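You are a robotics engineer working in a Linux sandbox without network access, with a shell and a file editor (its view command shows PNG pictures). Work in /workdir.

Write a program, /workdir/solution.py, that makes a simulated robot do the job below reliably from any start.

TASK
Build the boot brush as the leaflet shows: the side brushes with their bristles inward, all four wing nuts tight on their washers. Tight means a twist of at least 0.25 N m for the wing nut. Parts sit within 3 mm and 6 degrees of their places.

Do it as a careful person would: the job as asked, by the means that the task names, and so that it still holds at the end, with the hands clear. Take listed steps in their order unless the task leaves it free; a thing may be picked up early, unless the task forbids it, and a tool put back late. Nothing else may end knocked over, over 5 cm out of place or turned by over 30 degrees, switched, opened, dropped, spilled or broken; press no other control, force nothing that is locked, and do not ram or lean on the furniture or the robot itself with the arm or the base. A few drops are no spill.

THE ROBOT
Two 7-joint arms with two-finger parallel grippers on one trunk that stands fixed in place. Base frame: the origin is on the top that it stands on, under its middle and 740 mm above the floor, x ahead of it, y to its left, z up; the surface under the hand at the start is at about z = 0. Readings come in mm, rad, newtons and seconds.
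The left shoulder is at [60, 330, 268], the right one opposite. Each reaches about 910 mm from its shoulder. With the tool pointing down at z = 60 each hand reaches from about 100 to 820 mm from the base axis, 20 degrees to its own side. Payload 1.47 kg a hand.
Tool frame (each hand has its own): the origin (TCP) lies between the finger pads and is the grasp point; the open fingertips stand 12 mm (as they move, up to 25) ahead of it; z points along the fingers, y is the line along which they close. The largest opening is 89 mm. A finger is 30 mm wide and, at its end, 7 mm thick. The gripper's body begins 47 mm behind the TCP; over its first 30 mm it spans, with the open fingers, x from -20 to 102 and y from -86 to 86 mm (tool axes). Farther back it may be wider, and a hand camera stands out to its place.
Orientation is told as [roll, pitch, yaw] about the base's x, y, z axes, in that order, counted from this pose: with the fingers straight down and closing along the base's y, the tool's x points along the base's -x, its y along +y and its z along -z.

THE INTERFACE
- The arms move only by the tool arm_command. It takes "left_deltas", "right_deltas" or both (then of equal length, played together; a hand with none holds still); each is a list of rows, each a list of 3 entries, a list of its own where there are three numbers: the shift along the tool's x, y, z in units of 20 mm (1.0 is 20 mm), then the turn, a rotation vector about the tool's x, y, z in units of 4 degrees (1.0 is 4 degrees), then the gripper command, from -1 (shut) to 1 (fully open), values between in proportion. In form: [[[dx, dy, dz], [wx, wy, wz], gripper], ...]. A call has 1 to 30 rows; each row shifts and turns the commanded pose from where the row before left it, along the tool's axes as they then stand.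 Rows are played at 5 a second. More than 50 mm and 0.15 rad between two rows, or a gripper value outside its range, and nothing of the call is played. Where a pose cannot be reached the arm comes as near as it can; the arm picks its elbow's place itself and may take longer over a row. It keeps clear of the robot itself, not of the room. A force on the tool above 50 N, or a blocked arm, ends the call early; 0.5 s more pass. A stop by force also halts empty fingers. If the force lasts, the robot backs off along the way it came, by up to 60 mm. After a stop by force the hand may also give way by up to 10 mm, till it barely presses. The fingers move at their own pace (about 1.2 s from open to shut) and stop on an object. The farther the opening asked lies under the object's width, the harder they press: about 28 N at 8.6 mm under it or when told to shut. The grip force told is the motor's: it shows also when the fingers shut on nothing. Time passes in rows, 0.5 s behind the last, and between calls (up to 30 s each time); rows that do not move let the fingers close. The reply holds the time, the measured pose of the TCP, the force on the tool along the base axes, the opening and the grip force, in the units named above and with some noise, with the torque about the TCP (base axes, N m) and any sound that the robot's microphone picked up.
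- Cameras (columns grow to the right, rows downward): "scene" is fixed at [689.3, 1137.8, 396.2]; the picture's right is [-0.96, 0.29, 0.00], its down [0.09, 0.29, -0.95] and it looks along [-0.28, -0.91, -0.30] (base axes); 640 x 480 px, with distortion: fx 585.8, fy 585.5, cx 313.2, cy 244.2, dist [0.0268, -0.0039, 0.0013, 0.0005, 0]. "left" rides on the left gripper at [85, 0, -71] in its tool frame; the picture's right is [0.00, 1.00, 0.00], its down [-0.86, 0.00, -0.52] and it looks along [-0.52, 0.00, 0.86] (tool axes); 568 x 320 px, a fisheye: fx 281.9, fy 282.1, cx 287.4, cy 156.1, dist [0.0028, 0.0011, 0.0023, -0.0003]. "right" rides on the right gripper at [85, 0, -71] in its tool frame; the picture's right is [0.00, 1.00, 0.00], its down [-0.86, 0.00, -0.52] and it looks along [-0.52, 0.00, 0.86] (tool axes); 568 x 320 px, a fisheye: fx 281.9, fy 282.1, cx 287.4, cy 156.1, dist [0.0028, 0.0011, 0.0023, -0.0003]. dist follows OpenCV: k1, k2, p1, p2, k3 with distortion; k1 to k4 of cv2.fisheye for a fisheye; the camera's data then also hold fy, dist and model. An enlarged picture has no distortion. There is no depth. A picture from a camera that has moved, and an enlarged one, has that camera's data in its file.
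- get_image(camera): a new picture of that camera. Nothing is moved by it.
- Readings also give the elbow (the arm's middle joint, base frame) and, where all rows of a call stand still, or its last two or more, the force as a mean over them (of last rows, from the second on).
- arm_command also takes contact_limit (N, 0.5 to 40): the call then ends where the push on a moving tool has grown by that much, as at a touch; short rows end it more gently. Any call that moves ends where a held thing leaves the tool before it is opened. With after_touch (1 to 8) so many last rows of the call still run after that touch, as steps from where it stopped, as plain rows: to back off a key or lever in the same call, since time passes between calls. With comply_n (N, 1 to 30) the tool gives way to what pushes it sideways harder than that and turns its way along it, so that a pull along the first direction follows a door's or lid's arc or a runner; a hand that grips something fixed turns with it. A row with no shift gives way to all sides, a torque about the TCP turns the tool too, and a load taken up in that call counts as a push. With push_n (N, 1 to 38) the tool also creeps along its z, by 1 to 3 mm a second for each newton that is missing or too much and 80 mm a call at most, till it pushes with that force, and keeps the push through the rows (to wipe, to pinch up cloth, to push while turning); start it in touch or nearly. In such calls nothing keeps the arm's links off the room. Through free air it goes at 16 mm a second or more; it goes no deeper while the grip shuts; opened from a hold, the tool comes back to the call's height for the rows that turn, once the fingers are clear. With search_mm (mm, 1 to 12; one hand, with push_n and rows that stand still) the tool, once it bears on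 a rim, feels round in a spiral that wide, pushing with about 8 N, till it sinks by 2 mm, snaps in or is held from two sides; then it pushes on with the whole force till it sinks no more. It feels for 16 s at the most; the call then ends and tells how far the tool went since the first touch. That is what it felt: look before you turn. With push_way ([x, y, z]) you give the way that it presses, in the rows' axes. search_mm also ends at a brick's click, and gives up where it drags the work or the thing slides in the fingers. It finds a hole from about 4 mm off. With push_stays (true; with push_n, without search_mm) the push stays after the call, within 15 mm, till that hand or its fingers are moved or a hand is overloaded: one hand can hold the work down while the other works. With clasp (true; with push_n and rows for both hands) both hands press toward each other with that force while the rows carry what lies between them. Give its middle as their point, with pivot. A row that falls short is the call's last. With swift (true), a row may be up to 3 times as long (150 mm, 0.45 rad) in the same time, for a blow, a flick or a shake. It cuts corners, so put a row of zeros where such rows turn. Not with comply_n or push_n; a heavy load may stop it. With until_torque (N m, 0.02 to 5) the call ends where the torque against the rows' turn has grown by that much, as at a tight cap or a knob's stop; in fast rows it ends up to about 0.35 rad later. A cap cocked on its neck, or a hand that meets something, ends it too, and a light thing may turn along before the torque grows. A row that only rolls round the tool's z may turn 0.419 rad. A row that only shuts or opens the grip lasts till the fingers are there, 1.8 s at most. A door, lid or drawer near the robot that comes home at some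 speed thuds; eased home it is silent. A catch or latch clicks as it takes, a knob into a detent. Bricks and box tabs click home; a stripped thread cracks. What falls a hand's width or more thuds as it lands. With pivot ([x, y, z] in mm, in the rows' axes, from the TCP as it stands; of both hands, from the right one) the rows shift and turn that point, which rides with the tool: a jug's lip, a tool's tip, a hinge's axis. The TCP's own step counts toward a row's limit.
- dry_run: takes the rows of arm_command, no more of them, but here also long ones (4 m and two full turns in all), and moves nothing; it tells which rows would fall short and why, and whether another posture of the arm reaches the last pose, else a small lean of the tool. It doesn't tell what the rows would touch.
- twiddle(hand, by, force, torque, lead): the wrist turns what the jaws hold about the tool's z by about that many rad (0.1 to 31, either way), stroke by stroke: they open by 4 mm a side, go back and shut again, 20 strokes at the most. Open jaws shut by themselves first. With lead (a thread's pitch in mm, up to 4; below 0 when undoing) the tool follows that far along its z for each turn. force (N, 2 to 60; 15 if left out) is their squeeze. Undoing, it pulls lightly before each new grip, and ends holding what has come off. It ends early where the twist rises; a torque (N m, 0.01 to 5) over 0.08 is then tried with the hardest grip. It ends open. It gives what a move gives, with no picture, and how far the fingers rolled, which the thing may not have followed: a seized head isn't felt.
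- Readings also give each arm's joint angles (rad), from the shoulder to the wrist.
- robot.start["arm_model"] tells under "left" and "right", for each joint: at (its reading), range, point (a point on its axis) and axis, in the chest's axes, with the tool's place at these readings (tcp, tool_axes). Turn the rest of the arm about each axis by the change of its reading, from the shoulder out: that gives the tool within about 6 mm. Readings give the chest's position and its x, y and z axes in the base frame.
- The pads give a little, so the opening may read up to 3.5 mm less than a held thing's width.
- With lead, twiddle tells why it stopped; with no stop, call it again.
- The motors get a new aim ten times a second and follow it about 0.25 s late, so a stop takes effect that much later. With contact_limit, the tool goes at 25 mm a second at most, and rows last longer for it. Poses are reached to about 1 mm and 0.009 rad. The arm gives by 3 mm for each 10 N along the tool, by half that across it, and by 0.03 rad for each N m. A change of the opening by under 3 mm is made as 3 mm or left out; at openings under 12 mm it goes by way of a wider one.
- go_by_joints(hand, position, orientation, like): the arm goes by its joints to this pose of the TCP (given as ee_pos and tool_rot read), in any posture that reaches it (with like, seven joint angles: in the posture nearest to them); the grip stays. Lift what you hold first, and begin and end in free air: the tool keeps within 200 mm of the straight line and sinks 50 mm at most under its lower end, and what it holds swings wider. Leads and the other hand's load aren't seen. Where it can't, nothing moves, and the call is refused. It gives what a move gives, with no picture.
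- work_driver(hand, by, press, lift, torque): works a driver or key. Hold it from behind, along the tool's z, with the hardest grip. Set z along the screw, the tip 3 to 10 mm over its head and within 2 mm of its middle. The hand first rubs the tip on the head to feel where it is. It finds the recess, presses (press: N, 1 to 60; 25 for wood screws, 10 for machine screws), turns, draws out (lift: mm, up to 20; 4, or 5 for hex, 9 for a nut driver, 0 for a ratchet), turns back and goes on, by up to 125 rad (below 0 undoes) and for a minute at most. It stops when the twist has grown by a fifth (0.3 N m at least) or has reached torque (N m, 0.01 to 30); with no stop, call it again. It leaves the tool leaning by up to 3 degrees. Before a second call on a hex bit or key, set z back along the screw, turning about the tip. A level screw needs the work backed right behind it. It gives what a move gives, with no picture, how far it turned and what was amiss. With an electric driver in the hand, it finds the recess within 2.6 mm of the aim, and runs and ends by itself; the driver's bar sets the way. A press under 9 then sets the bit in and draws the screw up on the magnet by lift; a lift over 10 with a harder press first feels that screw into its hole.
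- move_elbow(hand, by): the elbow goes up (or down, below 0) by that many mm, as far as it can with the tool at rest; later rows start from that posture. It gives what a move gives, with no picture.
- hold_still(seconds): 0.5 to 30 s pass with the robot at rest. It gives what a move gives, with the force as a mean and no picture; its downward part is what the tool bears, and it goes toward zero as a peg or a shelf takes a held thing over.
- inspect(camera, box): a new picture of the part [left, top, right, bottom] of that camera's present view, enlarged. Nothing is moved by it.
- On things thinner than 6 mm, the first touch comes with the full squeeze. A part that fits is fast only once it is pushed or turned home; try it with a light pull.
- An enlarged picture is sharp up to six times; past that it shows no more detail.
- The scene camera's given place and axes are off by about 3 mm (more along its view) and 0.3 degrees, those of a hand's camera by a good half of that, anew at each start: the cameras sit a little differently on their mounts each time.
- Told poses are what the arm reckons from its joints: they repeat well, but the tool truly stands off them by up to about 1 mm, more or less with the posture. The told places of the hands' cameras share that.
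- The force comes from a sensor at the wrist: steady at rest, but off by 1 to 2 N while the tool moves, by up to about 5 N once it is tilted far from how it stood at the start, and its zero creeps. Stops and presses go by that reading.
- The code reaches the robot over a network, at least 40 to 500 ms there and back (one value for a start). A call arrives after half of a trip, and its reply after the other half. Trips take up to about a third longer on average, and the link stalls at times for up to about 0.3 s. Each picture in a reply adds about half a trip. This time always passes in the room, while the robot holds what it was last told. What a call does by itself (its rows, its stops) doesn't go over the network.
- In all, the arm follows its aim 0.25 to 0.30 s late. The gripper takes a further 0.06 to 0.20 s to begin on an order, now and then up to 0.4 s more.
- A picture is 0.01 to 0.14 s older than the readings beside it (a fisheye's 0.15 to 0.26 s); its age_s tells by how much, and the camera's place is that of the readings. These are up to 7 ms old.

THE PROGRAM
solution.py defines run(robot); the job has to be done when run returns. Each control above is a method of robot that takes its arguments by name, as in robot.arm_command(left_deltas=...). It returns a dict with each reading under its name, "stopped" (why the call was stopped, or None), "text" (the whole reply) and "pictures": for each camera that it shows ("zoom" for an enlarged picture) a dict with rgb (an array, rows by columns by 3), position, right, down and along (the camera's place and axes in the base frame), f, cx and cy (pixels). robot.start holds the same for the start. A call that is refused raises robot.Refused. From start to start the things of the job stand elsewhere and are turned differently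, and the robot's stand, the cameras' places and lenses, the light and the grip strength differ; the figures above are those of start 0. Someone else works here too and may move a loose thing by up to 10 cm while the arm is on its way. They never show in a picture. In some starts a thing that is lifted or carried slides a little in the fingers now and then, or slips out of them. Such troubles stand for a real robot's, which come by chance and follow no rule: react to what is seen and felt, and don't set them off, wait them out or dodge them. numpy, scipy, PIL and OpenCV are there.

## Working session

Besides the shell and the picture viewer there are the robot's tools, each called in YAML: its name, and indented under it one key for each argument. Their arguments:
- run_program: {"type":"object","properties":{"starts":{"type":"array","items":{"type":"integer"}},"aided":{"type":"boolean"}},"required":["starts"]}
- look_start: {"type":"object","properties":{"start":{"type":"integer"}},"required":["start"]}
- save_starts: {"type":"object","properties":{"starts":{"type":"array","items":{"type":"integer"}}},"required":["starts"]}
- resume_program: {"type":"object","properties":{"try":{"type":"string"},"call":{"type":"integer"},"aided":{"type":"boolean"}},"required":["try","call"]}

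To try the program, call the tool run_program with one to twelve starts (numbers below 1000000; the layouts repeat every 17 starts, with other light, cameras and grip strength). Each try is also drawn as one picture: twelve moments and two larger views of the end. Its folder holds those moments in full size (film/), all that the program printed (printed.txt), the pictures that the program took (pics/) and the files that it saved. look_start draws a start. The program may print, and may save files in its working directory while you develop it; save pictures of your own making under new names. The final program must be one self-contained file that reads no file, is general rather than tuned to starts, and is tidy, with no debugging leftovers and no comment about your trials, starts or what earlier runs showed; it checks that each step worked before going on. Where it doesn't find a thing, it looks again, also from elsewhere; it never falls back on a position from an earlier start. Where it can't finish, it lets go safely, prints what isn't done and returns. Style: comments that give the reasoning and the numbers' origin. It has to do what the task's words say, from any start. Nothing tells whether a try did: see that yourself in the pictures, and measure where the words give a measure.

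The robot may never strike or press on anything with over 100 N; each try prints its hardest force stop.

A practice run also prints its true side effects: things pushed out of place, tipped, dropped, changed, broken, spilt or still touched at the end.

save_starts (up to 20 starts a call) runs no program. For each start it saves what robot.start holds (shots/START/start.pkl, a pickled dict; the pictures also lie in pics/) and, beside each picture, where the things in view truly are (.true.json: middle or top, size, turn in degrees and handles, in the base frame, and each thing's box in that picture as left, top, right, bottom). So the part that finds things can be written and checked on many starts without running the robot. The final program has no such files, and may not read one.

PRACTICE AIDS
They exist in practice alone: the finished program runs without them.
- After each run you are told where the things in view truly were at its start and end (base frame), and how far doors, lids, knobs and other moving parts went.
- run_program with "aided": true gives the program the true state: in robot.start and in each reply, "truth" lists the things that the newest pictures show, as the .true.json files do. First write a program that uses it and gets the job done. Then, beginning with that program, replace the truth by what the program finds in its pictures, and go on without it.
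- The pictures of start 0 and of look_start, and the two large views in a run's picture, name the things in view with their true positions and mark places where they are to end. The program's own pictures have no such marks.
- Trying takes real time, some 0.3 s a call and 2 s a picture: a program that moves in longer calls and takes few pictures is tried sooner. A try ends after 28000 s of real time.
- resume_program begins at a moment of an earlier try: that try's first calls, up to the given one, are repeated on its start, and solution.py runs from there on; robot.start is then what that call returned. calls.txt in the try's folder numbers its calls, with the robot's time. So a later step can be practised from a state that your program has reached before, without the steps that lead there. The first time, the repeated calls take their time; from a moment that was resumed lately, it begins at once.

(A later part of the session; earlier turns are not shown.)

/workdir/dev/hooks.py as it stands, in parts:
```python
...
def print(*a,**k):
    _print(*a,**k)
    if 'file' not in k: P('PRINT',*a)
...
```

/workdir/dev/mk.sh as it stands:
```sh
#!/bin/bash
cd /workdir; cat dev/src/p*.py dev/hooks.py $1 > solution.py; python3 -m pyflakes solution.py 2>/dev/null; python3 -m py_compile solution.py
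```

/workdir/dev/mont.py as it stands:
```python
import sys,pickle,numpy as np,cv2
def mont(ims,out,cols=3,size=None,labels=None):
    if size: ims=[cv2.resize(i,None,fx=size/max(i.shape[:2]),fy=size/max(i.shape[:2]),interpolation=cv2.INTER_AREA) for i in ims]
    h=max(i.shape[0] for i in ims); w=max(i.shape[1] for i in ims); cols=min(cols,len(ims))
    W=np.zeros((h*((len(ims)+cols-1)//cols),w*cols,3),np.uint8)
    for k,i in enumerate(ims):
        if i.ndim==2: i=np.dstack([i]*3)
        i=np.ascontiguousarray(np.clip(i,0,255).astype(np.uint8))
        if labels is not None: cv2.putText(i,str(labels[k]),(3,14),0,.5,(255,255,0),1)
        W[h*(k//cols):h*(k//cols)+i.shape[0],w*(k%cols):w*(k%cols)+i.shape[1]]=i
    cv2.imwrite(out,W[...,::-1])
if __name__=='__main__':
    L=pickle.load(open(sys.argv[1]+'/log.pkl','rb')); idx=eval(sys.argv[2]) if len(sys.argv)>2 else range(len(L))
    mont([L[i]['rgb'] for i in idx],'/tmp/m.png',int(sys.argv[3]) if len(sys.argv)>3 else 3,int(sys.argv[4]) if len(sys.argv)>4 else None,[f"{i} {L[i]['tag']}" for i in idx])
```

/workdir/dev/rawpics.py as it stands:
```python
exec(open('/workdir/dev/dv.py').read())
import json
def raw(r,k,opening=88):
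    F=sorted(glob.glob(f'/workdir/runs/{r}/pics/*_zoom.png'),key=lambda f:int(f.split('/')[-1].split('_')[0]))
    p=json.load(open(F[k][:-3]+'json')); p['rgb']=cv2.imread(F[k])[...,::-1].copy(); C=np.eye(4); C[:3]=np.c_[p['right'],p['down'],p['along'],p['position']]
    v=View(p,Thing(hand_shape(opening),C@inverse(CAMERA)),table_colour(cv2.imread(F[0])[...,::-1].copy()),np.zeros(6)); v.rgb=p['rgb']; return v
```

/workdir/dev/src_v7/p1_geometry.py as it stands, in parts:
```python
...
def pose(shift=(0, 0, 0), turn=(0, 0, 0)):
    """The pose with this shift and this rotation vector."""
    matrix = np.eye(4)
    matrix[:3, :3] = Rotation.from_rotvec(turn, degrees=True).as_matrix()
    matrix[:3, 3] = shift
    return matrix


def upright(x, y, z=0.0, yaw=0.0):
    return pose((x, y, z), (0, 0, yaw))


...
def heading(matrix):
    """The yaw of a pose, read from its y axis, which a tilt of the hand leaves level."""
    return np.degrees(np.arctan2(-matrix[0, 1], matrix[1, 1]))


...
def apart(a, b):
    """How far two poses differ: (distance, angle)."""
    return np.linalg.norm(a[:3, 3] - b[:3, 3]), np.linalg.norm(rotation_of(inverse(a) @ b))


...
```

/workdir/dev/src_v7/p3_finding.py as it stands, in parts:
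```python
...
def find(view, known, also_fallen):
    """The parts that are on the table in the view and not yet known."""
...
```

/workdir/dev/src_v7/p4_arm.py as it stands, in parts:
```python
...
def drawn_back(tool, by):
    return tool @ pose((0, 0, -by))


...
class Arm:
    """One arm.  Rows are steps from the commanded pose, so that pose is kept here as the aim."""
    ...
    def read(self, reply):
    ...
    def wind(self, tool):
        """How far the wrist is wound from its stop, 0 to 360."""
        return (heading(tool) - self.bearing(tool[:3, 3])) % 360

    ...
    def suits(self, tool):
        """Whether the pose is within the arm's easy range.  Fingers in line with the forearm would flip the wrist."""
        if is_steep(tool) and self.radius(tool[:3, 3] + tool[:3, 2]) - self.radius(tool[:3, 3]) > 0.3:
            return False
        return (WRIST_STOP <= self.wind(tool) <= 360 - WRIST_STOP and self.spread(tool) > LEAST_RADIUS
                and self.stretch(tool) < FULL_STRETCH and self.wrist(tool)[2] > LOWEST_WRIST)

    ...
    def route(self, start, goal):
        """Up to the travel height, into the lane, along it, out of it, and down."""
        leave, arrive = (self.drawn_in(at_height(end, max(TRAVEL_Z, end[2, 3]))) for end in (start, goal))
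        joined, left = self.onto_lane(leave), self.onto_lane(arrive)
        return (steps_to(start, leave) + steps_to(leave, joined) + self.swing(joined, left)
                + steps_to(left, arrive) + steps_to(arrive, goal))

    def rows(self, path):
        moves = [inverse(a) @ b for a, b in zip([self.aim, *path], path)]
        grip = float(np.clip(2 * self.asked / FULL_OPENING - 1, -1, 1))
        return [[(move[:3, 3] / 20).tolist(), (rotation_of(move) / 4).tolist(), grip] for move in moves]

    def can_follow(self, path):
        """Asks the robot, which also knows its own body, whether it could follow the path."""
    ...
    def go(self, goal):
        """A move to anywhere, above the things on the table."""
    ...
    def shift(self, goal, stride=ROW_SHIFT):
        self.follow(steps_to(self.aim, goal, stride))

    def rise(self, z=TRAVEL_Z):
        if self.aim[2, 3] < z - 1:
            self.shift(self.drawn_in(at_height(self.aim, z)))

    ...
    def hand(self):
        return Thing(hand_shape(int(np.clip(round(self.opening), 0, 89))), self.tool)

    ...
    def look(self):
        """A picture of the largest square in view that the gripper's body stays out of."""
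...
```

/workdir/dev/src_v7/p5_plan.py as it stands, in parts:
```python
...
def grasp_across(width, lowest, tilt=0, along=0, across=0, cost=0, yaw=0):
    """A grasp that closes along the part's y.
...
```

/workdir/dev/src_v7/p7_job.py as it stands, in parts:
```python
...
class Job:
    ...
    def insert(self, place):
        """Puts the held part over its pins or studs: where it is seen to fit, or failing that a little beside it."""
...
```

```bash
cd /workdir; cat dev/src/p3_finding.py; cat dev/src/p3x_strays.py
```

```text
# --------------------------------------------------------------------------
# Finding things
# --------------------------------------------------------------------------

PARTS = (SIDE, SOLE, SCRAPER, SPACER, NUT, WASHER)       # large ones first, as their pieces may look like small ones
LEAN = 0.55             # the leaflet leans back by 0.6 mm per mm of height; a little less is counted on
POST = 60.0             # the robot's middle post stands on the origin; the rim of its foot can look like a washer
SHOWS = {"grey": ("grey",), "steel": ("grey",), "wood": ("wood", "bristle"), "bristle": ("wood", "bristle"),
         "green": ("green",), "brass": ("brass",)}


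def grown(mask, pixels):
    return cv2.dilate(mask.astype(np.uint8), cv2.getStructuringElement(cv2.MORPH_ELLIPSE, (2 * pixels + 1,) * 2)) > 0


def in_sight(thing, view, others):
    """The share of the thing's corners that the view could show."""
    corners = carry(thing.pose, thing.kind.solids[0].corners)
    return float((view.inside(view.project(corners)) & ~view.hidden(corners, others, 0)).mean())


def look_alike(thing, view, others):
    """How much of the thing's silhouette has its colours, and how much table lies around it."""
    known = grown(view.covered([view.hand, *others]), 1)
    whole = view.covered([thing])
    colours = {name for solid in thing.kind.solids for name in SHOWS[solid.colour]}
    own = sum(view.classes[name] for name in colours)[whole & ~known]
    around = view.classes["table"][grown(whole, 7) & ~grown(whole, 3) & ~known]
    return (float(own.mean()) if own.size else 0.0), (float(around.mean()) if around.size else 1.0)


def on_table(guess, view, others, reach):
    """Fits a thing that stands on the table near the guess; None if the view does not bear it out."""
    slack = reach / 2
    turn = np.degrees(slack / guess.kind.radius) if guess.kind.symmetry else 0
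    thing, share = fit(guess, view, others, (slack, slack, 0, 0, 0, turn), reach)
    own, around = look_alike(thing, view, others)
    thing.score = share * own * around
    enough = in_sight(thing, view, []) > (0.55 if thing.kind.radius > 50 else 0.9) and np.linalg.norm(thing.pose[:2, 3]) > POST
    if thing.kind.pitch:                                  # seen aslant, a standing part can look much like a fallen one
        thing.score -= 0.04
        enough = enough and thing.score > 0.58
    return thing if enough and share > 0.85 and own > 0.45 and own + around > 1.4 else None


def on_seat(part, view, others):
    """Fits a part that should be at its place on the base; None if the view does not bear it out.

    A nut may be turned any way, and be anywhere on its thread.
    """
    if part.kind is NUT:
        starts = [part.pose @ upright(0, 0, z, yaw) for z in (0, 6) for yaw in range(0, 180, 20)]
        spread, above = (0.7, 0.7, 2, 0, 0, 6), 11
    else:
        starts, spread, above = [part.pose], (1, 1, 1.5, 0.5, 0.5, 0.5), 4.5
    fits = [fit(Thing(part.kind, start), view, others, spread, 4) for start in starts]
    seen, share = max(fits, key=lambda found: found[1] * look_alike(found[0], view, [])[0])
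    shift = seen.pose[:3, 3] - part.pose[:3, 3]
    placed = np.linalg.norm(shift[:2]) < 3 and -3.5 < shift[2] < above
    return seen if placed and share > 0.75 and look_alike(seen, view, [])[0] > 0.4 else None


def blobs(view, mask, z, least):
    """The patches of a mask, laid on the plane at height z: middle, yaw of the long side, length, width."""
    labels = cv2.connectedComponents(mask.astype(np.uint8))[1]
    for label in np.flatnonzero(np.bincount(labels.ravel())[1:] > 20) + 1:
        points = view.onto(np.argwhere(labels == label)[:, ::-1], z)[:, :2]
        middle, (a, b), angle = cv2.minAreaRect(points.astype(np.float32))
        if max(a, b) >= least:
            yield np.array(middle), angle + (0 if a > b else 90), max(a, b), min(a, b)


def guesses(view, kind, free):
    """Rough poses for things of this kind, from the patches of its colour among the free pixels."""
    def patches(name, z, least, closing=0, opening=1):
        mask = (view.classes[name] > 0.4) & free
        mask = ~grown(~grown(mask, closing), closing + opening)
        return blobs(view, grown(mask, opening), z, least)

    if kind is SOLE:                                     # from straight above, its block shows between the tufts
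        return ([upright(*at, 0, yaw) for at, yaw, length, _ in patches("bristle", 32, 60, 4, 3) if length < 125]
                + [upright(*at, 0, yaw) for at, yaw, length, width in patches("wood", 16, 120, 3) if length < 145 and width < 70])
    if kind is SIDE:
        return [upright(*at, 0, yaw + flip) @ upright(0, -27) for at, yaw, _, _ in patches("bristle", 28, 115, 4, 3)
                for flip in (0, 180)]
    if kind is SCRAPER:                                  # its blade's top may widen the patch to either side
        return [upright(*at, 0, yaw) @ upright(0, side * max(width - 26, 0) / 2)
                for at, yaw, length, width in patches("grey", 5, 100, 2, 2) if length < 175 and width < 75 for side in (-1, 1)]
    if kind is NUT:
        return [upright(*at, 0, yaw + turn) for at, yaw, length, _ in patches("brass", 11, 20, 1, 0) if length < 55
                for turn in (0, -25, 25)]
    if kind is SPACER:                                   # a long patch may be two of them
        return [upright(*at, 0, yaw) @ upright(share * length, 0) for at, yaw, length, _ in patches("green", 18, 15)
                for share in ((0, -0.25, 0.25) if length > 45 else (0,))]
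    return [upright(*at) for at, _, length, width in patches("grey", 5, 18, 1, 1) if length < 45 and width > 16]


def stands_free(thing, others):
    """Whether the thing has its place to itself, give or take a touch."""
    skin = carry(thing.pose, thing.kind.skin[::3])
    return all((other.gap(skin) < 1).mean() < 0.15 for other in others)


def fallen_guesses(view, kind, free):
    """For each patch of a small part's colour, the few ways of lying there that cover it best."""
    shown = view.classes[SHOWS[kind.solids[0].colour][0]]
    for at, along, length, _ in blobs(view, grown(~grown((shown < 0.4) | ~free, 1), 1), 10, 18):
        # A long patch may be two parts that touch.
        shifts = (0,) if length < 50 else (-length / 2 + 18, length / 2 - 18) if length < 100 else ()
        for fallen, shift in itertools.product(FALLEN[kind], shifts):
            middle = upright(*at, 0, along) @ upright(shift, 0)
            things = [Thing(fallen, middle @ upright(0, 0, 0, yaw)) for yaw in range(0, fallen.symmetry, 20)]
            yield from sorted(things, key=lambda thing: (0.4 - shown[view.covered([thing])]).sum())[:2]


def find(view, known, also_fallen):
    """The parts that are on the table in the view and not yet known."""
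    found = []
    for kind in PARTS:
        others = [*known, *found]
        free = ~grown(view.covered([view.hand, *others]), 2)
        reach = {SIDE: 16, SOLE: 14, SCRAPER: 12}.get(kind, 6)
        rough = [Thing(kind, guess) for guess in guesses(view, kind, free)]
        if also_fallen and kind in FALLEN:
            rough += fallen_guesses(view, kind, free)
        fits = [on_table(thing, view, others, reach) for thing in rough]
        for thing in sorted(filter(None, fits), key=lambda thing: -thing.score):
            if stands_free(thing, [*known, *found]):
                found.append(thing)
    return found


def find_base(view, built, facing):
    """The base with the built parts on it, turned by less than a quarter turn from facing; None if not in view.

    It is first sought as the place where the table shows all round its silhouette and nowhere inside.
    """
    bare = view.classes["table"][::4, ::4] * ~view.covered([view.hand])[::4, ::4]
    middle = view.onto(view.size / 2, PLATE_TOP)[0]
    matches = []
    for yaw in facing + np.arange(-90, 90, 4):
        where = upright(*middle[:2], 0, yaw)
        inside = view.covered([Thing(BASE, where), *(part.on(where) for part in built)])[::4, ::4]
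        around = grown(inside, 3) & ~inside
        pattern = around / around.sum() - inside / inside.sum()
        match = cv2.filter2D(bare.astype(float), -1, pattern, borderType=cv2.BORDER_CONSTANT)
        row, column = np.unravel_index(match.argmax(), match.shape)
        matches.append((match.max(), *view.onto((4 * column, 4 * row), PLATE_TOP)[0, :2], yaw))
    match, x, y, yaw = max(matches)
    base, share = fit(Thing(BASE, upright(x, y, 0, yaw)), view, [], (8, 8, 0, 0, 0, 3), 16, built)
    return base if match > 0.45 and share > 0.75 and in_sight(base, view, []) > 0.55 else None


class Bench:
    """What is known of the table: the base, the parts on it, the loose parts and what stands around."""

    def __init__(self):
        self.base = None
        self.built = []                                   # things with poses in the base's frame
        self.loose = []
        self.room = np.zeros((0, 3))                      # points on the leaflet and whatever else is large
        self.spots = np.zeros((0, 3))                     # points with bare table around them
        self.upset = False                                # whether a part may have fallen over

    def assembly(self):
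        return [self.base, *(part.on(self.base.pose) for part in self.built)]

    def things(self, but=None):
        return self.assembly() + [thing for thing in self.loose if thing is not but]

    def of_kind(self, kind):
        return [thing for thing in self.loose if thing.kind is kind]

    def fallen(self, kind):
        return [thing for thing in self.loose if thing.kind in FALLEN.get(kind, ())]

    def still_there(self, thing, view):
        return look_alike(thing, view, self.things(but=thing))[0] > 0.35

    def note(self, view):
        """Takes in a picture.  What it shows well is found anew, as it may have been moved."""
        sight = {thing: in_sight(thing, view, self.assembly()) for thing in self.loose}
        doubted = [thing for thing in self.loose
                   if sight[thing] > 0.9 or (sight[thing] > 0.45 and not self.still_there(thing, view))]
        self.loose = [thing for thing in self.loose if thing not in doubted]
        self.loose += find(view, self.things(), self.upset)
        self.loose += [thing for thing in doubted if stands_free(thing, self.things()) and self.still_there(thing, view)]

    def map_room(self, views):
        """Puts a leaning wall round every large area where the views show neither table nor parts."""
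        steps = np.arange(-700.0, 700.0, 5.0)
        cells = np.dstack([*np.meshgrid(steps, steps), np.zeros((len(steps),) * 2)]) + self.base.pose[:3, 3]
        seen, bare = np.zeros((2, *cells.shape[:2]), bool)
        for view in views:
            pixels = view.project(cells)
            known = grown(view.covered([view.hand, *self.things()]), 4)
            shown = view.inside(pixels) & (sample(np.uint8(known), pixels) == 0)
            seen |= shown
            bare |= shown & (sample(view.classes["table"], pixels) > 0.5)
        taken = grown(~grown(bare | ~seen, 3), 3)
        self.spots = cells[::8, ::8][~grown(taken | ~seen, 10)[::8, ::8]]
        taken = ~grown(~taken, 1)                         # shadows make an area seem a cell larger
        count, areas = cv2.connectedComponents(np.uint8(taken))
        for area in range(1, count):
            foot = cells[(areas == area) & grown(~taken, 1)]
            distance = np.linalg.norm(foot - self.base.pose[:3, 3], axis=1, keepdims=True)
            away = (foot - self.base.pose[:3, 3]) / distance
            back = away[distance[:, 0] < distance.min() + 15].mean(0)             # square to its nearest side
            slope = LEAN * np.where(away @ back[:, None] > 0.5, back, away) + (0, 0, 1)
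            self.room = np.vstack([self.room, *(foot + z * slope for z in range(0, 340, 8))])      # the leaflet is 330 high

    def obstacles(self, near, but=None, within=200):
        """Points on everything that the hand could touch when it works near a place."""
        points = np.vstack([self.room, *(carry(thing.pose, thing.kind.skin) for thing in self.things(but))])
        return points[np.linalg.norm(points[:, :2] - near[:2], axis=1) < within]


def clearance(tool, opening, obstacles):
    """How far the hand stays from the points.  What lies below the fingertips does not count."""
    hand = Thing(hand_shape(round(opening)), tool)
    above = obstacles[obstacles[:, 2] > carry(tool, hand.kind.corners)[:, 2].min() - 1]
    return hand.gap(above).min() if len(above) else np.inf


# --------------------------------------------------------------------------
# Finding a stray: a dropped part that lies any way up, on anything
# --------------------------------------------------------------------------

MATERIALS = ("table", "grey", "steel", "wood", "bristle", "green", "brass")
SIGHTS = np.vstack([circle(0, 0, np.cos(polar), np.sin(polar), round(48 * np.sin(polar)))
                    for polar in np.radians(np.arange(3.75, 180, 7.5))])      # directions all round, 7.5 degrees apart


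class Evidence:
    """What one view shows beyond the known things.

    gains tells, per material and pixel, by how much that material matches better than the one expected there.
    """

    def __init__(self, view, bench):
        self.view = view
        self.heights, expected = self.drawn(bench.things())
        leaflet = np.zeros(expected.shape, bool)          # it is white, and shows pictures of the parts
        leaflet[self.lookup(bench.room[view.inside(view.project(bench.room))])] = True
        telling = ~(grown(view.covered([view.hand]), 3) | grown(leaflet, 10))
        telling[[0, -1]] = telling[:, [0, -1]] = False    # what lies outside the picture is looked up on its border
        shown = self.materials(telling & (expected == "grey"))
        # The known things may be off by a pixel or two, and wood shows between the tufts of a brush.
        matches = [image * grown(expected == name, 2) for name, image in shown.items()]
        matched = np.max([*matches, 0.7 * shown["wood"] * (expected == "bristle")], axis=0)
        self.gains = np.array([(shown[name] - matched) * telling for name in MATERIALS])

    def drawn(self, things):
        """Per pixel, the height and the material of the nearest surface."""
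        view, eye = self.view, self.view.camera[:3, 3]
        grid = np.stack(np.meshgrid(*map(np.arange, view.size)), -1)
        heights, materials = np.zeros(grid.shape[:2]), np.full(grid.shape[:2], "table", object)
        for thing in things:
            back = inverse(thing.pose)
            for solid in thing.kind.solids:
                pixels = view.project(carry(thing.pose, solid.corners))
                low, high = np.clip([pixels.min(0), pixels.max(0) + 2], 0, view.size).astype(int)
                window = np.s_[low[1]:high[1], low[0]:high[0]]
                entry = solid.crossing(carry(back, eye), carry(back, view.onto(grid[window].reshape(-1, 2), 0)))
                height = eye[2] * (1 - entry.reshape(heights[window].shape))
                materials[window][height > heights[window]] = solid.colour
                heights[window] = np.maximum(heights[window], height)
        return heights, materials

    def materials(self, plate):
        """The view's colour classes, with steel told from the darker plate and brass from the redder wood.

        Deep shade may be plate or bristles.  The sides of steel and brass may look like the table or bristles that they mirror.
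        """
        classes, (red, blue, light) = self.view.classes, np.moveaxis(self.view.colour, 2, 0)
        bright = ramp(light - np.percentile(light[plate], 80), 0.1, 0.35) if plate.any() else 1.0
        shade, black = ramp(light, -0.2, -0.45), ramp(light, -1.1, -1.6)
        yellow = ramp(-blue - red, 0.25, 0.5) * (1 - black)
        return {**classes,
                "grey": np.maximum(classes["grey"] * (1 - bright), 0.7 * black * (1 - classes["green"])),
                "steel": classes["grey"] * (0.6 + 0.4 * bright) + 0.8 * shade * classes["table"],
                "bristle": np.maximum(classes["bristle"], 0.7 * black),
                "wood": classes["wood"] * (1 - 0.5 * yellow),
                "brass": classes["brass"] * (0.4 + 0.6 * yellow) + 0.75 * classes["bristle"]}

    def lookup(self, points):
        column, row = np.moveaxis(np.clip(self.view.project(points).round(), 0, self.view.size - 1).astype(int), -1, 0)
        return row, column

    def weigh(self, points, materials):
        """The gain from having these materials at these points, and which of them the known things leave in sight."""
        row, column = self.lookup(points)
        in_view = points[..., 2] > self.heights[row, column] - 2
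        return self.gains[materials, row, column] * in_view, in_view


@lru_cache(maxsize=None)
def facets(kind):
    """Points on the outside of a part, shuffled; their materials; and how much each shows from each of the SIGHTS."""
    found = []
    for solid in kind.solids:
        points = solid.skin()
        normals = solid.planes[np.argmax(points @ solid.planes[:, :3].T + solid.planes[:, 3], axis=1), :3]
        points = points - normals * solid.gap(points)[:, None]
        bare = Thing(kind, np.eye(4)).gap(points + normals) > 0
        for rim in kind.rims:
            bare &= np.linalg.norm((points - rim.mean(0))[:, :2], axis=1) > np.ptp(rim[:, 0]) / 2
        found.append(np.c_[points, normals, np.full(len(points), MATERIALS.index(solid.colour))][bare])
    points, normals, materials = np.hsplit(np.random.default_rng(0).permutation(np.vstack(found)), (3, 6))
    unhidden = [np.min([solid.crossing(1000 * way, points + normals / 2) for solid in kind.solids], axis=0) > 1 for way in SIGHTS]
    shown = np.maximum(SIGHTS @ normals.T, 0) * unhidden
    return points, materials[:, 0].astype(int), shown / shown.mean()


def support(kind, evidence, poses):
    """How well the views bear out each of many poses of a part, judged by 300 of its points; about 1 at best."""
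    points, materials, shown = facets(kind)
    points, total, ever_seen = points[:300] @ poses[:, :3, :3].swapaxes(1, 2) + poses[:, None, :3, 3], 0, False
    for seen in evidence:
        to_eye = np.einsum("kij,ki->kj", poses[:, :3, :3], seen.view.camera[:3, 3] - poses[:, :3, 3])
        gain, in_view = seen.weigh(points, materials[:300])
        total = total + gain * shown[np.argmax(to_eye @ SIGHTS.T, axis=1), :300] / len(evidence)
        ever_seen = ever_seen | in_view
    return (total - 0.6 * ~ever_seen).mean(1)            # what no view could see is likely inside the table or another part


def likely_places(kind, evidence, around):
    """The few places near a spot where most views show the part's materials unexpectedly."""
    steps = np.arange(-220.0, 221, 5)
    cells = np.stack(np.meshgrid(around[0] + steps, around[1] + steps, np.arange(4.0, 140, 5)), -1)
    materials = set(facets(kind)[1])
    votes = np.mean([np.max([seen.weigh(cells, material)[0] for material in materials], axis=0) for seen in evidence], axis=0)
    votes = ndimage.gaussian_filter(np.maximum(votes, 0) ** 2, 2 if kind.radius > 50 else 1, mode="constant")
    peaks = (votes == ndimage.maximum_filter(votes, 7)) & (votes > 0.01)
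    return cells[peaks][np.argsort(-votes[peaks])[:4]]


def rough_poses(kind, evidence, place):
    """Tries the part every way up at a place, and lets the best poses climb by ever smaller random steps."""
    def jittered(poses, count, shift, turn):
        steps = random.normal(size=(len(poses), count, 6)) * (random.random((len(poses), count, 6)) < 0.6)
        steps[:, 0] = 0
        moves = np.tile(np.eye(4), (*steps.shape[:2], 1, 1))
        moves[..., :3, :3] = Rotation.from_rotvec(turn * steps[..., 3:].reshape(-1, 3)).as_matrix().reshape(-1, count, 3, 3)
        moves[..., :3, 3] = middle + shift * np.ptp(kind.corners, axis=0) * steps[..., :3]
        options = poses[:, None] @ moves @ pose(-middle)
        return options, support(kind, evidence, options.reshape(-1, 4, 4)).reshape(-1, count)

    random, middle = np.random.default_rng(0), facets(kind)[0].mean(0)
    poses = np.array([pose(place, turn) @ pose(-middle) for turn in Rotation.random(800, 0).as_rotvec(degrees=True)])
    for size, kept in zip(np.geomspace(1, 0.06, 16), np.geomspace(60, 12, 16).astype(int)):
        options, scores = jittered(poses, max(900 // len(poses), 4), 0.2 * size, 0.5 * size)
        best = np.argsort(-scores.max(1))[:kept]
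        poses = options[best, scores.argmax(1)[best]]
    # Colours alone may leave open which way up it lies.
    return [one for index, one in enumerate(poses) if (poses[:index, :3, 2] @ one[:3, 2] < 0.9).all()][:3]


def find_stray(kind, views, bench, around):
    """What looks most like a part of this kind near a spot, besides the known things; None if nothing does."""
    def fitted(rough):
        def gather(x):
            return [(view, model_edges(Thing(kind, nudged(rough, x)), view, bench.things()),
                     lambda y, view=view: inverse(view.camera) @ nudged(rough, y)) for view in views]

        turn = np.degrees(2 / kind.radius)
        step, share = solve_edges(gather, (2, 2, 2, 6, turn, turn), 4)
        stray = Thing(kind, nudged(rough, step))
        stray.score = support(kind, evidence, stray.pose[None])[0] * ramp(share, 0.65, 1)
        return stray

    evidence = [Evidence(view, bench) for view in views]
    rough = [one for place in likely_places(kind, evidence, around) for one in rough_poses(kind, evidence, place)]
    rough = sorted(rough, key=lambda one: -support(kind, evidence, one[None])[0])[:5]
    return max(map(fitted, rough), key=lambda stray: stray.score, default=None)
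```

```bash
cd /workdir; cat > /tmp/n131.py <<'E'
exec(open('/workdir/dev/rawpics.py').read())
for k in (125,130,137,138):
    v=raw('044_start131',k)
    for t in find(v,[],True): print(k,t.kind.name,t.kind.pitch,t.pose[:3,3],heading(t.pose),t.score)
v=raw('044_start131',130); print(v.hand.pose, heading(v.hand.pose))
E
python3 /tmp/n131.py; grep -n "def hand_pose" -A8 dev/src/p1_geometry.py; grep -n "def hand_shape" -A32 dev/src/p1_geometry.py; cat dev/hooks.py
```

```text
125 wing nut 0 [65.23  3.48 -0.  ] 81.14564707826618 0.7378426547469606
130 wing nut 0 [62.6   2.56 -0.  ] 80.63388814312358 0.6494447497071044
137 wing nut 0 [64.67  4.24 -0.  ] 81.32053515734205 0.5967715786232078
138 wing nut 0 [62.37  2.73 -0.  ] 80.72168901877765 0.6374415924589554
[[  0.95  -0.15  -0.25  70.56]
 [ -0.15  -0.99   0.04   1.13]
 [ -0.26   0.    -0.97 129.95]
 [  0.     0.     0.     1.  ]] 171.10005726434926
265:def hand_pose(position, yaw, tilt=0.0):
266-    """The tool pointing down, turned by yaw and with its fingers tilted toward its camera's side."""
267-    return pose(position, (0, 0, yaw)) @ DOWN @ pose(turn=(0, tilt, 0))
268-
269-
251:def hand_shape(opening):
252-    """The fingers, their links, the gripper's body, the camera and the arm's last link at a (whole) opening."""
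253-    half, tip = opening / 2, fingertip(opening)
254-    body = [(s * x, t * 52, z) for x, z in ((22, -46), (38, -110), (38, -190)) for s in (-1, 1) for t in (-1, 1)]
255-    camera = [(x, y, z) for x, z in ((71, -80), (94, -64), (107, -88), (84, -102)) for y in (-14, 14)]
256-    solids = [Solid(body), Solid(camera), box((-57, -30), (-16, 16), (-122, -84)), cylinder(0, 0, (-300, -190), 55)]
257-    for s in (-1, 1):
258-        link = ((half - 2, tip - 38), (half + 17, tip - 36), (half + 47, tip - 74), (half + 40, tip - 88), (half / 2, tip - 66))
259-        solids += [box((-15, 15), (s * half, s * (half + 7)), (tip - 38, tip)),
260-                   box((-9, 9), (s * half, s * (half + 14)), (tip - 38, tip - 10)),
261-                   Solid([(x, s * y, z) for y, z in link for x in (-15, 15)])]
262-    return Kind("hand", solids, [], 360)
263-
264-
265-def hand_pose(position, yaw, tilt=0.0):
266-    """The tool pointing down, turned by yaw and with its fingers tilted toward its camera's side."""
267-    return pose(position, (0, 0, yaw)) @ DOWN @ pose(turn=(0, tilt, 0))
268-
269-


# ---- dev hooks
import pickle as _pk, traceback as _tb, time as _time, sys as _sys
np.set_printoptions(precision=2,suppress=True,linewidth=190)
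LOG=[]; TAG=['']; _F=open('trace.txt','w'); _N=[0]; _T=[0.]; _TRUTH=[None]; _JOB=[None]; _J=[None]
def P(*a): print(f'[{_N[0]} {_T[0]:.0f}s]',*a,file=_F,flush=True)
_print=print
def print(*a,**k):
    _print(*a,**k)
    if 'file' not in k: P('PRINT',*a)
class _Rob:
    def __init__(s,r): s._r=r; s.start=r.start; s.Refused=r.Refused
    def __getattr__(s,n):
        f=getattr(s._r,n)
        def g(**k):
            r=f(**k); _N[0]+=1; _T[0]=r.get('time_s',_T[0])
            if 'left_joint angles' in r: _J[0]=np.array(r['left_joint angles'])
            if 'truth' in r: _TRUTH[0]=r['truth']
            extra=[l for l in r['text'].split('\n') if l and not l.startswith(('left_','right_','left joints','right joints','chest','time_s','stopped in'))]
            if n=='arm_command' and (r['stopped'] or extra): P('   stop:',(r['stopped'] or '')[:70],extra)
            if n=='go_by_joints': P('   JOINTS',_J[0],r['stopped'],extra)
            if n=='dry_run' and 'fall short' in r['text']: P('   dry:',r['text'][:150])
            return r
        return g
def _kn(k): return k.name+(str(sum(FALLEN.values(),[]).index(k)) if k.pitch else '')
_View_init=View.__init__
def _vi(self,picture,hand,table,mount):
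    _View_init(self,picture,hand,table,mount); self.n=len(LOG); j=_JOB[0]
    d={k:picture[k] for k in('f','cx','cy')}; d['png']=cv2.imencode('.png',picture['rgb'])[1]
    LOG.append(dict(picture=d,tool=hand.pose,opening=hand.kind.solids[4].corners[:,1].max()*-2,table=table,mount=np.array(mount),tag=_sys._getframe(2).f_code.co_name,call=_N[0],
        things=[(_kn(t.kind),t.pose) for t in j.bench.things()] if j and j.bench.base else [],held=(_kn(j.held.kind),j.held.pose.copy()) if j and j.held else None,truth=_TRUTH[0]))
View.__init__=_vi
def dump(): _pk.dump(LOG,open('log.pkl','wb'))
def _d(a,b): m=inverse(a)@b; return f'{m[:3,3]} {rotation_of(m)}'
_fit=fit
def fit(thing,view,others,spread,reach,riders=()):
    r=_fit(thing,view,others,spread,reach,riders); c=_sys._getframe(1).f_code.co_name
    if c not in('on_table','<listcomp>'): P(f'  fit {c} #{view.n}',thing.kind.name,_d(thing.pose,r[0].pose),f'{r[1]:.2f}',np.round(look_alike(r[0],view,others),2))
    return r
def _wrap(cls,name,after=None,before=None):
    f=getattr(cls,name)
    def g(s,*a,**k):
        if before: before(s,*a,**k)
        r=f(s,*a,**k)
        if after: after(s,r,*a,**k)
        return r
    setattr(cls,name,g)
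def _st(a): return f'at {a.tool[:3,3]} e {_d(a.aim,a.tool)} F {a.force} T {a.torque} op {a.opening}'
_wrap(Job,'__init__',lambda s,r,*a:_JOB.__setitem__(0,s))
def tilt_of(tool): return np.degrees(np.arcsin(tool[2, 0]))
_wrap(Job,'calibrate',lambda s,r:P('mount',s.arm.mount,len(r),'base',s.bench.base.pose[:2,3],round(heading(s.bench.base.pose),1)))
_wrap(Job,'survey',lambda s,r:P('survey',[(t.kind.name[:3],*t.pose[:2,3].round().astype(int).tolist(),round(t.score,2)) for t in s.bench.loose]))
_wrap(Job,'choose',lambda s,r,k,se:P('=====',k.name,'pick',r[0].tool[:3,3].round(),f'wind {s.arm.wind(r[0].tool):.0f} tilt {tilt_of(r[0].tool):.0f} worth {r[0].worth-5*r[0].target.score:.1f} g',r[0].grasp.tool[:3,3],r[0].grasp.cost,k.pitch,'seat',r[1].target[:2,3] if r[1].target.ndim>1 else r[1].target,f'wind {s.arm.wind(r[1].tool):.0f} worth {r[1].worth:.1f}'))
_wrap(Arm,'sink',lambda s,r,*a:P('  sink',np.round(a,1),r,_st(s)))
_wrap(Arm,'hold',lambda s,r,g:P('    hold',_st(s)))
_wrap(Arm,'ease',lambda s,r,d,u:P('  ease',round(d,1),r),lambda s,d,u:P('  ease from'))
_wrap(Screwing,'regrip',lambda s,r:P('  regrip',_st(s.arm)))
_wrap(Job,'seen_at',lambda s,r,p:P('  seen_at',p.kind.name,r and _d(p.pose,r.pose)))
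_wrap(Job,'locate_base',lambda s,r:P('  base',s.bench.base.pose[:2,3],round(heading(s.bench.base.pose),1)))
_wrap(Arm,'grip',lambda s,r,o:o==0 and P('  grip',s.opening,s.force))
_wrap(Arm,'settle',lambda s,r,g:P('  settled',_d(g,s.tool)))
_wrap(Job,'take',lambda s,r,p:P('  taken',s.held.pose[:3,3],_st(s.arm),'J',_J[0]))
_wrap(Screwing,'turn',lambda s,r,a,*b,**k:a>0 and P('  turn',round(a),round(s.arm.wind(s.arm.tool)),_st(s.arm)))
_wrap(Bench,'note',lambda s,r,v:s.upset and P(f'  note #{v.n}',[(_kn(t.kind)[:18],*t.pose[:2,3].round().astype(int).tolist(),round(t.score,2)) for t in s.loose if t.kind.pitch or t.score<.6]))
_run=run
def run(robot):
    t=_time.time()
    try: _run(_Rob(robot))
    except Exception: _print(_tb.format_exc()); P(_tb.format_exc())
    finally: P('END',_time.time()-t,_time.process_time()); dump()
_wrap(Arm,'wiggle',lambda s,r,a:P('  WIGGLE',a,_st(s)))
def _tl(T): return round(float(np.degrees(np.arccos(np.clip(T[2,2],-1,1)))))
def _tr(st):
    k=st.kind; c=carry(st.pose,(k.corners.min(0)+k.corners.max(0))/2); T=min((t for t in _TRUTH[0] or [] if k.name in t['name']),key=lambda t:np.linalg.norm(t['centre']-c),default=None)
    return f'{carry(inverse(_JOB[0].bench.base.pose),c).round()} tilt {_tl(st.pose)} sc {st.score:.2f}'+(f' err {(c-T["centre"]).round()} true tilt {T["tilt"]}' if T else '')
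_find_stray=find_stray
def find_stray(kind,views,bench,around):
    r=_find_stray(kind,views,bench,around); P('STRAY',kind.name,f'#{views[0].n}-{views[-1].n}',np.round(around[:2]),r and _tr(r)); return r
_wrap(Job,'plan',lambda s,r,a,b:_sys._getframe(2).f_code.co_name=='rescue' and P('PLAN',len(a),len(b),r and f'w {r[0].grasp.width:.0f} {r[0].grasp.tool[:3,3].round()} lean {lean_of(r[0].tool):.0f} -> {r[1].target.round()} lean {lean_of(r[1].tool):.0f} tilt {_tl(r[1].tool@inverse(r[0].grasp.tool))}'))
```

```bash
cd /workdir; cat > dev/x_mast.py <<'E'

def _run(robot):
    st=dict(robot.start)
    if 'arm_model' not in st: st['arm_model']={'left':{'point':[[60,330,0]]},'right':{'point':[[60,-330,0]]}}
    robot.start=st
    if 'left_ee_pos' not in st: st.update({k:v for k,v in robot.hold_still(seconds=0.5).items()})
    a=Arm(robot,'left'); print(a.shoulder)
    nut=upright(62.5,2.6,0,81)
    for tilt,along,flip in ((15,0,0),(15,9,0),(30,9,0),(38,9,0),(-30,-9,1),(-38,-9,1),(-15,-9,0),(-30,-9,0),(-38,-9,0),(45,9,1),(55,9,1)):
        g=grasp_across(39.4,2.5,tilt,along,yaw=90+180*flip)
        tool=nut@g.tool
        if tool[0,2]>0: continue
        print('---',tilt,along,flip,tool[:3,3],tool[:3,2],a.suits(tool),a.wind(tool))
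        a.asked=50
        before=drawn_back(tool,70)
        path=a.route(a.aim,before)
        r=robot.dry_run(left_deltas=a.rows([(path+[tool])[i] for i in np.unique(np.linspace(0,len(path),30).round().astype(int))])); print('DRY',r['text'][:400])
        if not a.can_follow(path): continue
        try:
            a.go(before)
            for d in range(60,-1,-10):
                goal=drawn_back(tool,d)
                r=robot.arm_command(left_deltas=a.rows([goal,goal]),contact_limit=4); a.read(r); a.aim=a.tool if r['stopped'] else goal
                ex=[l for l in r['text'].split('\n') if l and not l.startswith(('left','right','chest','time_s'))]
                print(d,np.round(apart(a.tool,goal),1),r['stopped'],ex)
                if apart(a.tool,goal)[0]>4: a.aim=a.tool; break
            a.look()
            a.shift(before)
        except Setback as e: print(e)
        a.rise()
E
dev/mk.sh dev/x_mast.py
```

```text
(no output)
```

resume_program:
  try: "044_start131"
  call: 1176

```text
start 131: the program ran to its end; ended at 2165 s after 66 calls; force stops 0; side effects: none; picture: runs/045_start131/film.png
truly, at the start (base frame, mm): boot brush base middle [395.0, 249.0, 66.0], turned -139.0 degrees; sole brush middle [507.0, 423.0, 22.0], turned -130.0 degrees; mud scraper middle [586.0, 449.0, 20.0], turned -136.0 degrees; side brush middle [690.0, 314.0, 25.0], turned 45.0 degrees; sole brush middle [194.0, 167.0, 22.0], turned -139.0 degrees; mud scraper middle [184.0, 62.0, 20.0], turned -137.0 degrees; side brush middle [372.0, -86.0, 25.0], turned 72.0 degrees; green spacer middle [595.0, 202.0, 18.0], turned -101.0 degrees; thick washer middle [494.0, 554.0, 4.0], turned -116.0 degrees; green spacer middle [607.0, 341.0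, 18.0], turned -115.0 degrees; thick washer middle [625.0, 509.0, 4.0], turned -146.0 degrees; green spacer middle [284.0, 73.0, 18.0], turned -162.0 degrees; thick washer middle [70.0, 165.0, 4.0], turned -105.0 degrees; green spacer middle [319.0, 42.0, 18.0], turned -107.0 degrees; thick washer middle [102.0, 20.0, 4.0], turned -138.0 degrees; wing nut middle [691.0, 467.0, 11.0], turned -145.0 degrees
truly, at the end (base frame, mm): boot brush base middle [395.0, 249.0, 66.0], turned -139.0 degrees; sole brush middle [368.0, 226.0, 44.0], turned -139.0 degrees; mud scraper middle [471.0, 315.0, 42.0], turned -139.0 degrees; side brush middle [446.0, 191.0, 83.0], turned 41.0 degrees; sole brush middle [422.0, 273.0, 44.0], turned -139.0 degrees; mud scraper middle [319.0, 184.0, 42.0], turned -139.0 degrees; side brush middle [344.0, 309.0, 83.0], turned -139.0 degrees; green spacer middle [383.0, 118.0, 40.0], turned 180.0 degrees; thick washer middle [262.0, 257.0, 112.0], turned -180.0 degrees; green spacer middle [406.0, 381.0, 40.0], turned -67.0 degrees; thick washer middle [383.0, 117.0, 112.0], turned 165.0 degrees; green spacer middle [527.0, 241.0, 40.0], turned -152.0 degrees; thick washer middle [528.0, 241.0, 112.0], turned -49.0 degrees; green spacer middle [263.0, 257.0, 40.0], turned -114.0 degrees; thick washer middle [407.0, 381.0, 112.0], turned -98.0 degrees; wing nut middle [406.0, 381.0, 127.0], turned -103.0 degrees
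[ 60.1 329.9 268. ]
--- -15 -9 0 [59.83  3.02 29.88] [-0.26  0.04 -0.97] True 261.0472924849694
DRY every row is in reach
60 [1.6 0.3] None []
50 [1.1 0.3] None []
40 [1.1 0.3] None []
30 [11.1  0.3] None []
--- -30 -9 0 [65.63  2.1  31.07] [-0.49  0.08 -0.87] True 260.03423948440354
DRY left hand would fall short: row 18 (row 18: the arm would meet the robot's body; short by 25.0 mm and 0.0 rad; no clear posture reaches the last pose from here; it does with the tool turned by [-0.367, -0.314, 0.192] rad about the base axes)
60 [0.4 0.3] None []
50 [0.7 0.3] None []
40 [0.7 0.3] None []
30 [0.6 0.3] None []
20 [3.2 0.3] None []
10 [13.4  0.3] None []
--- -38 -9 0 [68.41  1.66 30.91] [-0.61  0.1  -0.79] True 259.55060095061395
DRY left hand would fall short: row 21 (row 21: the arm would meet the robot's body; short by 18.0 mm and 0.0 rad; no clear posture reaches the last pose from here; it does with the tool turned by [-0.349, -0.314, 0.227] rad about the base axes)
60 [1.6 0.2] None []
50 [1.  0.2] None []
40 [1.3 0.2] None []
30 [1.7 0.2] None []
20 [0.9 0.2] None []
10 [8.2 0.2] None []
--- 45 9 1 [70.6   1.32 30.31] [-0.7   0.11 -0.71] True 79.16928188642608
DRY left hand would fall short: row 30 (row 30: the arm would meet the robot's body; short by 20.0 mm and 0.0 rad; no clear posture reaches the last pose from here; it does with the tool turned by [-0.367, 0.052, 0.367] rad about the base axes)
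60 [0.5 0.2] None []
50 [0.7 0.2] None []
40 [0.8 0.1] None []
30 [0.6 0.2] None []
20 [0.5 0.2] None []
10 [3.6 0.3] None []
0 [13.6  0.2] None []
--- 55 9 1 [73.29  0.89 28.74] [-0.81  0.13 -0.57] True 78.70338623460064
DRY left hand would fall short: row 23 (row 23: the arm would meet the robot's body; short by 9.0 mm and 0.0 rad; no clear posture reaches the last pose from here; it does with the tool turned by [-0.157, 0.017, 0.209] rad about the base axes)
60 [0.4 0.2] None []
50 [0.6 0.2] None []
40 [0.3 0.2] None []
30 [0.4 0.3] None []
20 [0.4 0.2] None []
10 [0.7 0.3] None []
0 [8.8 0.3] None []
```

```bash
cd /workdir; cp dev/final_044.py solution.py; cat dev/before_setback.py; for s in 126 127 128 134 135; do echo == $s; cut -c1-110 runs/044_start$s/printed.txt; done; python3 dev/before_setback.py 044_start131 044_start127
```

```text
import sys,glob,cv2; sys.path.insert(0,'/workdir/dev')
from mont import mont
ims=[];lab=[]
for r in sys.argv[1:]:
    C=[l.split() for l in open(f'/workdir/runs/{r}/calls.txt')]; F=sorted(glob.glob(f'/workdir/runs/{r}/pics/*_zoom.png'),key=lambda f:int(f.split('/')[-1].split('_')[0])); n=-1
    for i,c in enumerate(C[:-1]):
        if c[-1]=='inspect':
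            n+=1
            if C[i+1][-1]=='hold_still':
                for k in(n-1,n): ims.append(cv2.imread(F[k])[...,::-1]); lab.append(f'{r[9:]} {c[0]} {k}')
mont(ims,'/tmp/m.png',4,320,lab)
== 126
Trying again: the fingers did not close on the sole brush.
The boot brush is built and its wing nuts are tight.
== 127
Trying again: the fingers met something on their way down.
Trying again: the arm stopped in row 9 (left hand): the held thing left the tool; the commanded pose is now th
Trying again: the arm stopped in row 12 (left hand): the held thing left the tool; the commanded pose is now t
Trying again: the arm stopped in row 8 (left hand): the held thing left the tool; the commanded pose is now th
The boot brush is built and its wing nuts are tight.
== 128
Trying again: the fingers did not close on the spacer.
Trying again: the arm stopped in row 6 (left hand): the held thing left the tool; the commanded pose is now th
The boot brush is built and its wing nuts are tight.
== 134
Trying again: the fingers did not close on the sole brush.
The boot brush is built and its wing nuts are tight.
== 135
Trying again: the arm stopped in row 4 (left hand): the held thing left the tool; the commanded pose is now th
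Trying again: the arm stopped in row 6 (left hand): the held thing left the tool; the commanded pose is now th
Trying again: the fingers did not close on the spacer.
The boot brush is built and its wing nuts are tight.
```

```bash
cd /workdir; cat > dev/around_setback.py <<'E'
import sys,glob,cv2; sys.path.insert(0,'/workdir/dev')
from mont import mont
ims=[];lab=[]
for r in sys.argv[1:]:
    C=[l.split() for l in open(f'/workdir/runs/{r}/calls.txt')]; F=sorted(glob.glob(f'/workdir/runs/{r}/pics/*_zoom.png'),key=lambda f:int(f.split('/')[-1].split('_')[0])); n=-1; m=0
    for i,c in enumerate(C[:-6]):
        if c[-1]=='inspect': n+=1
        if c[-1]=='hold_still' and 1.2<float(c[1])-float(C[i-1][1]) and n+3<len(F) and m<4:
            m+=1
            for k in(n,n+2,n+3): ims.append(cv2.imread(F[k])[...,::-1]); lab.append(f'{r[9:]} {c[0]} {k}')
mont(ims,'/tmp/m.png',6,280,lab)
E
python3 dev/around_setback.py 044_start131 044_start127; grep -c hold_still runs/044_start127/calls.txt
```

```text
5
```

View /tmp/m.png

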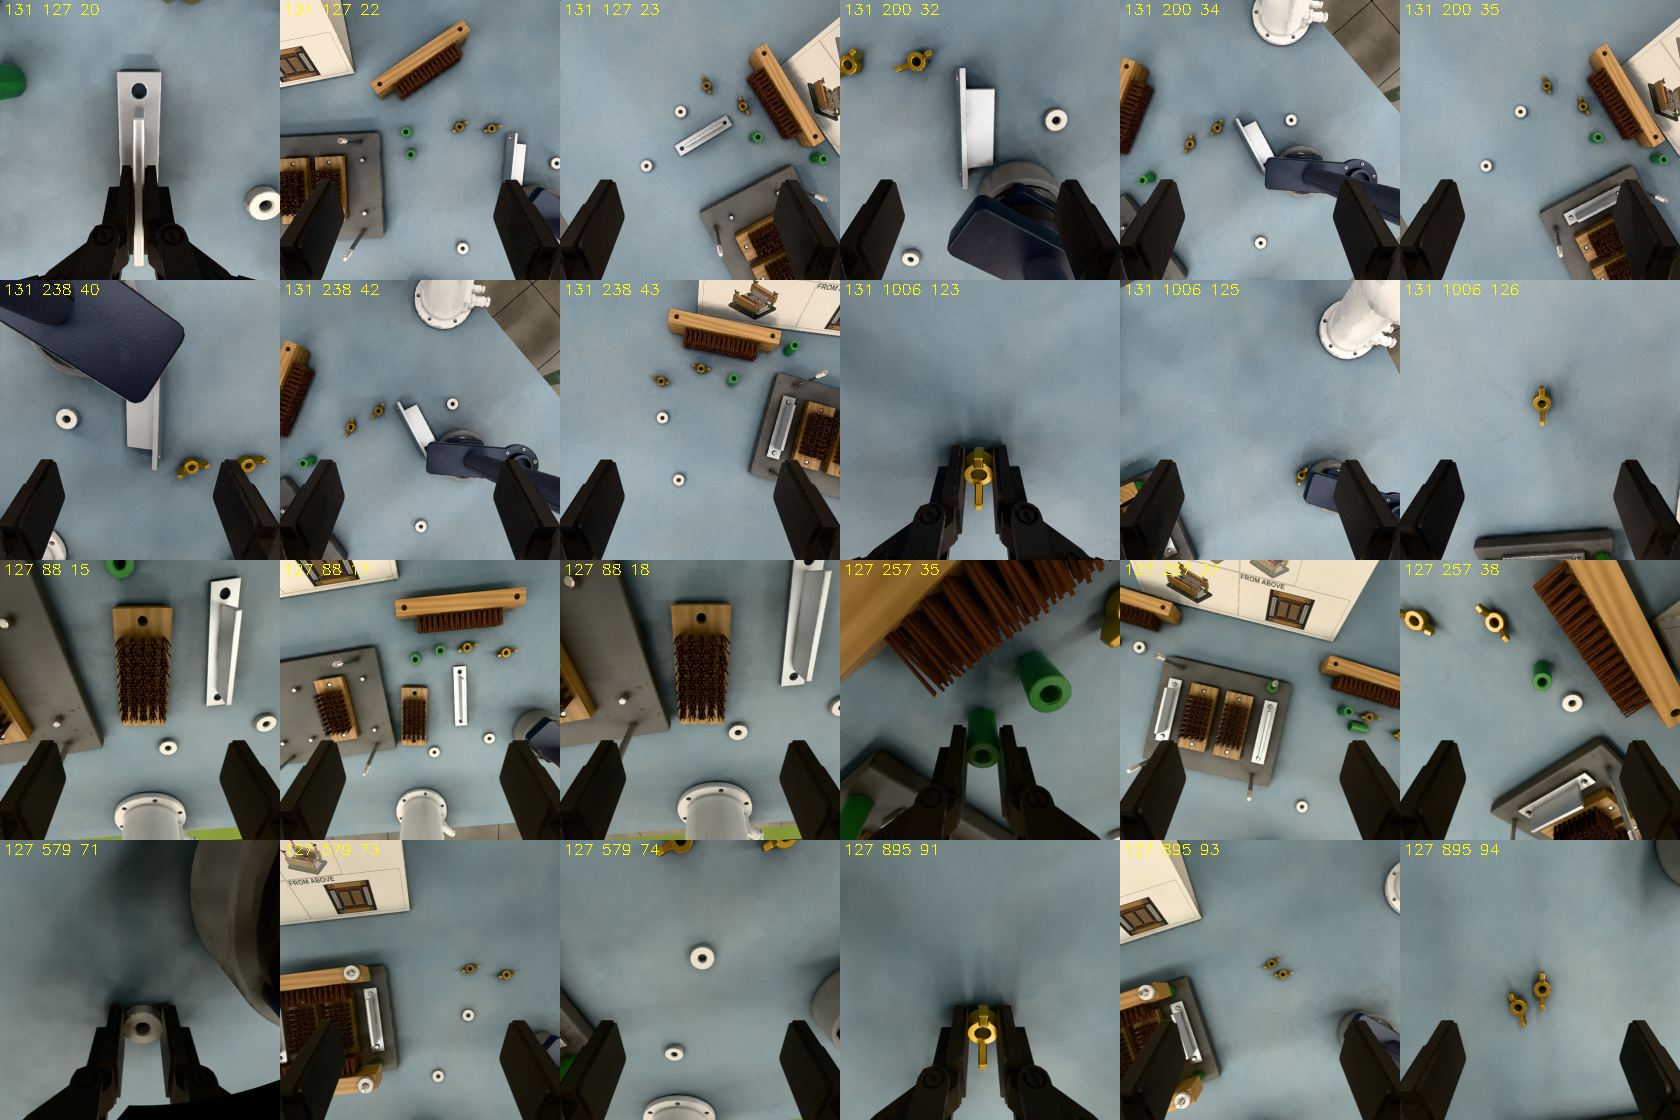

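```bash
cd /workdir; cat dev/tplan.py; cat /tmp/sub.py
```

```text
exec(open('/workdir/dev/dv.py').read())
import time
class FA(Arm):
    def __init__(s): s.side='left'; s.lane=LANE; s.shoulder=np.array([60,330,268.])
arm=FA()
for s in eval(sys.argv[1]):
    B=bench_of(s); out=[]; t0=time.time()
    for kind,seats in STEPS:
        seats=list(seats)
        while seats and B.of_kind(kind):
            pr=best_pair(list(picks(B,arm,kind)),list(places(B,arm,kind,seats)))
            if not pr:
                out.append(f'!!{kind.name} {[t.pose[:2,3].round() for t in B.of_kind(kind)]}'); B.loose=[t for t in B.loose if t.kind is not kind]; break
            p,q=pr; B.loose.remove(p.target); B.built.append(Thing(kind,q.target)); seats=[x for x in seats if x is not q.target]
            w=p.worth-5*p.target.score
            if abs(tilt_of(p.tool))>1 or w<7 or q.worth<6 and kind not in(SPACER,NUT) or kind in (SOLE,SCRAPER): out.append(f'{kind.name[:3]} r{arm.radius(p.tool[:3,3]):.0f} t{tilt_of(p.tool):.0f} x{p.grasp.tool[0,3]:.0f} z{p.grasp.tool[2,3]:.0f} w{arm.wind(p.tool):.0f}/{arm.wind(q.tool):.0f} {w:.0f}/{q.worth:.0f}')
    print(s,f'{time.time()-t0:.0f}s',' | '.join(out),flush=True)
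def sub(f,a,b,n=1):
    p='/workdir/dev/src/'+f; s=open(p).read(); assert s.count(a)>=1,(f,a); assert n==0 or s.count(a)==n,(f,a,s.count(a)); open(p,'w').write(s.replace(a,b))
def between(f,a,b,new):
    p='/workdir/dev/src/'+f; s=open(p).read(); i=s.index(a); j=s.index(b,i) if b else len(s); open(p,'w').write(s[:i]+new+s[j:])
```

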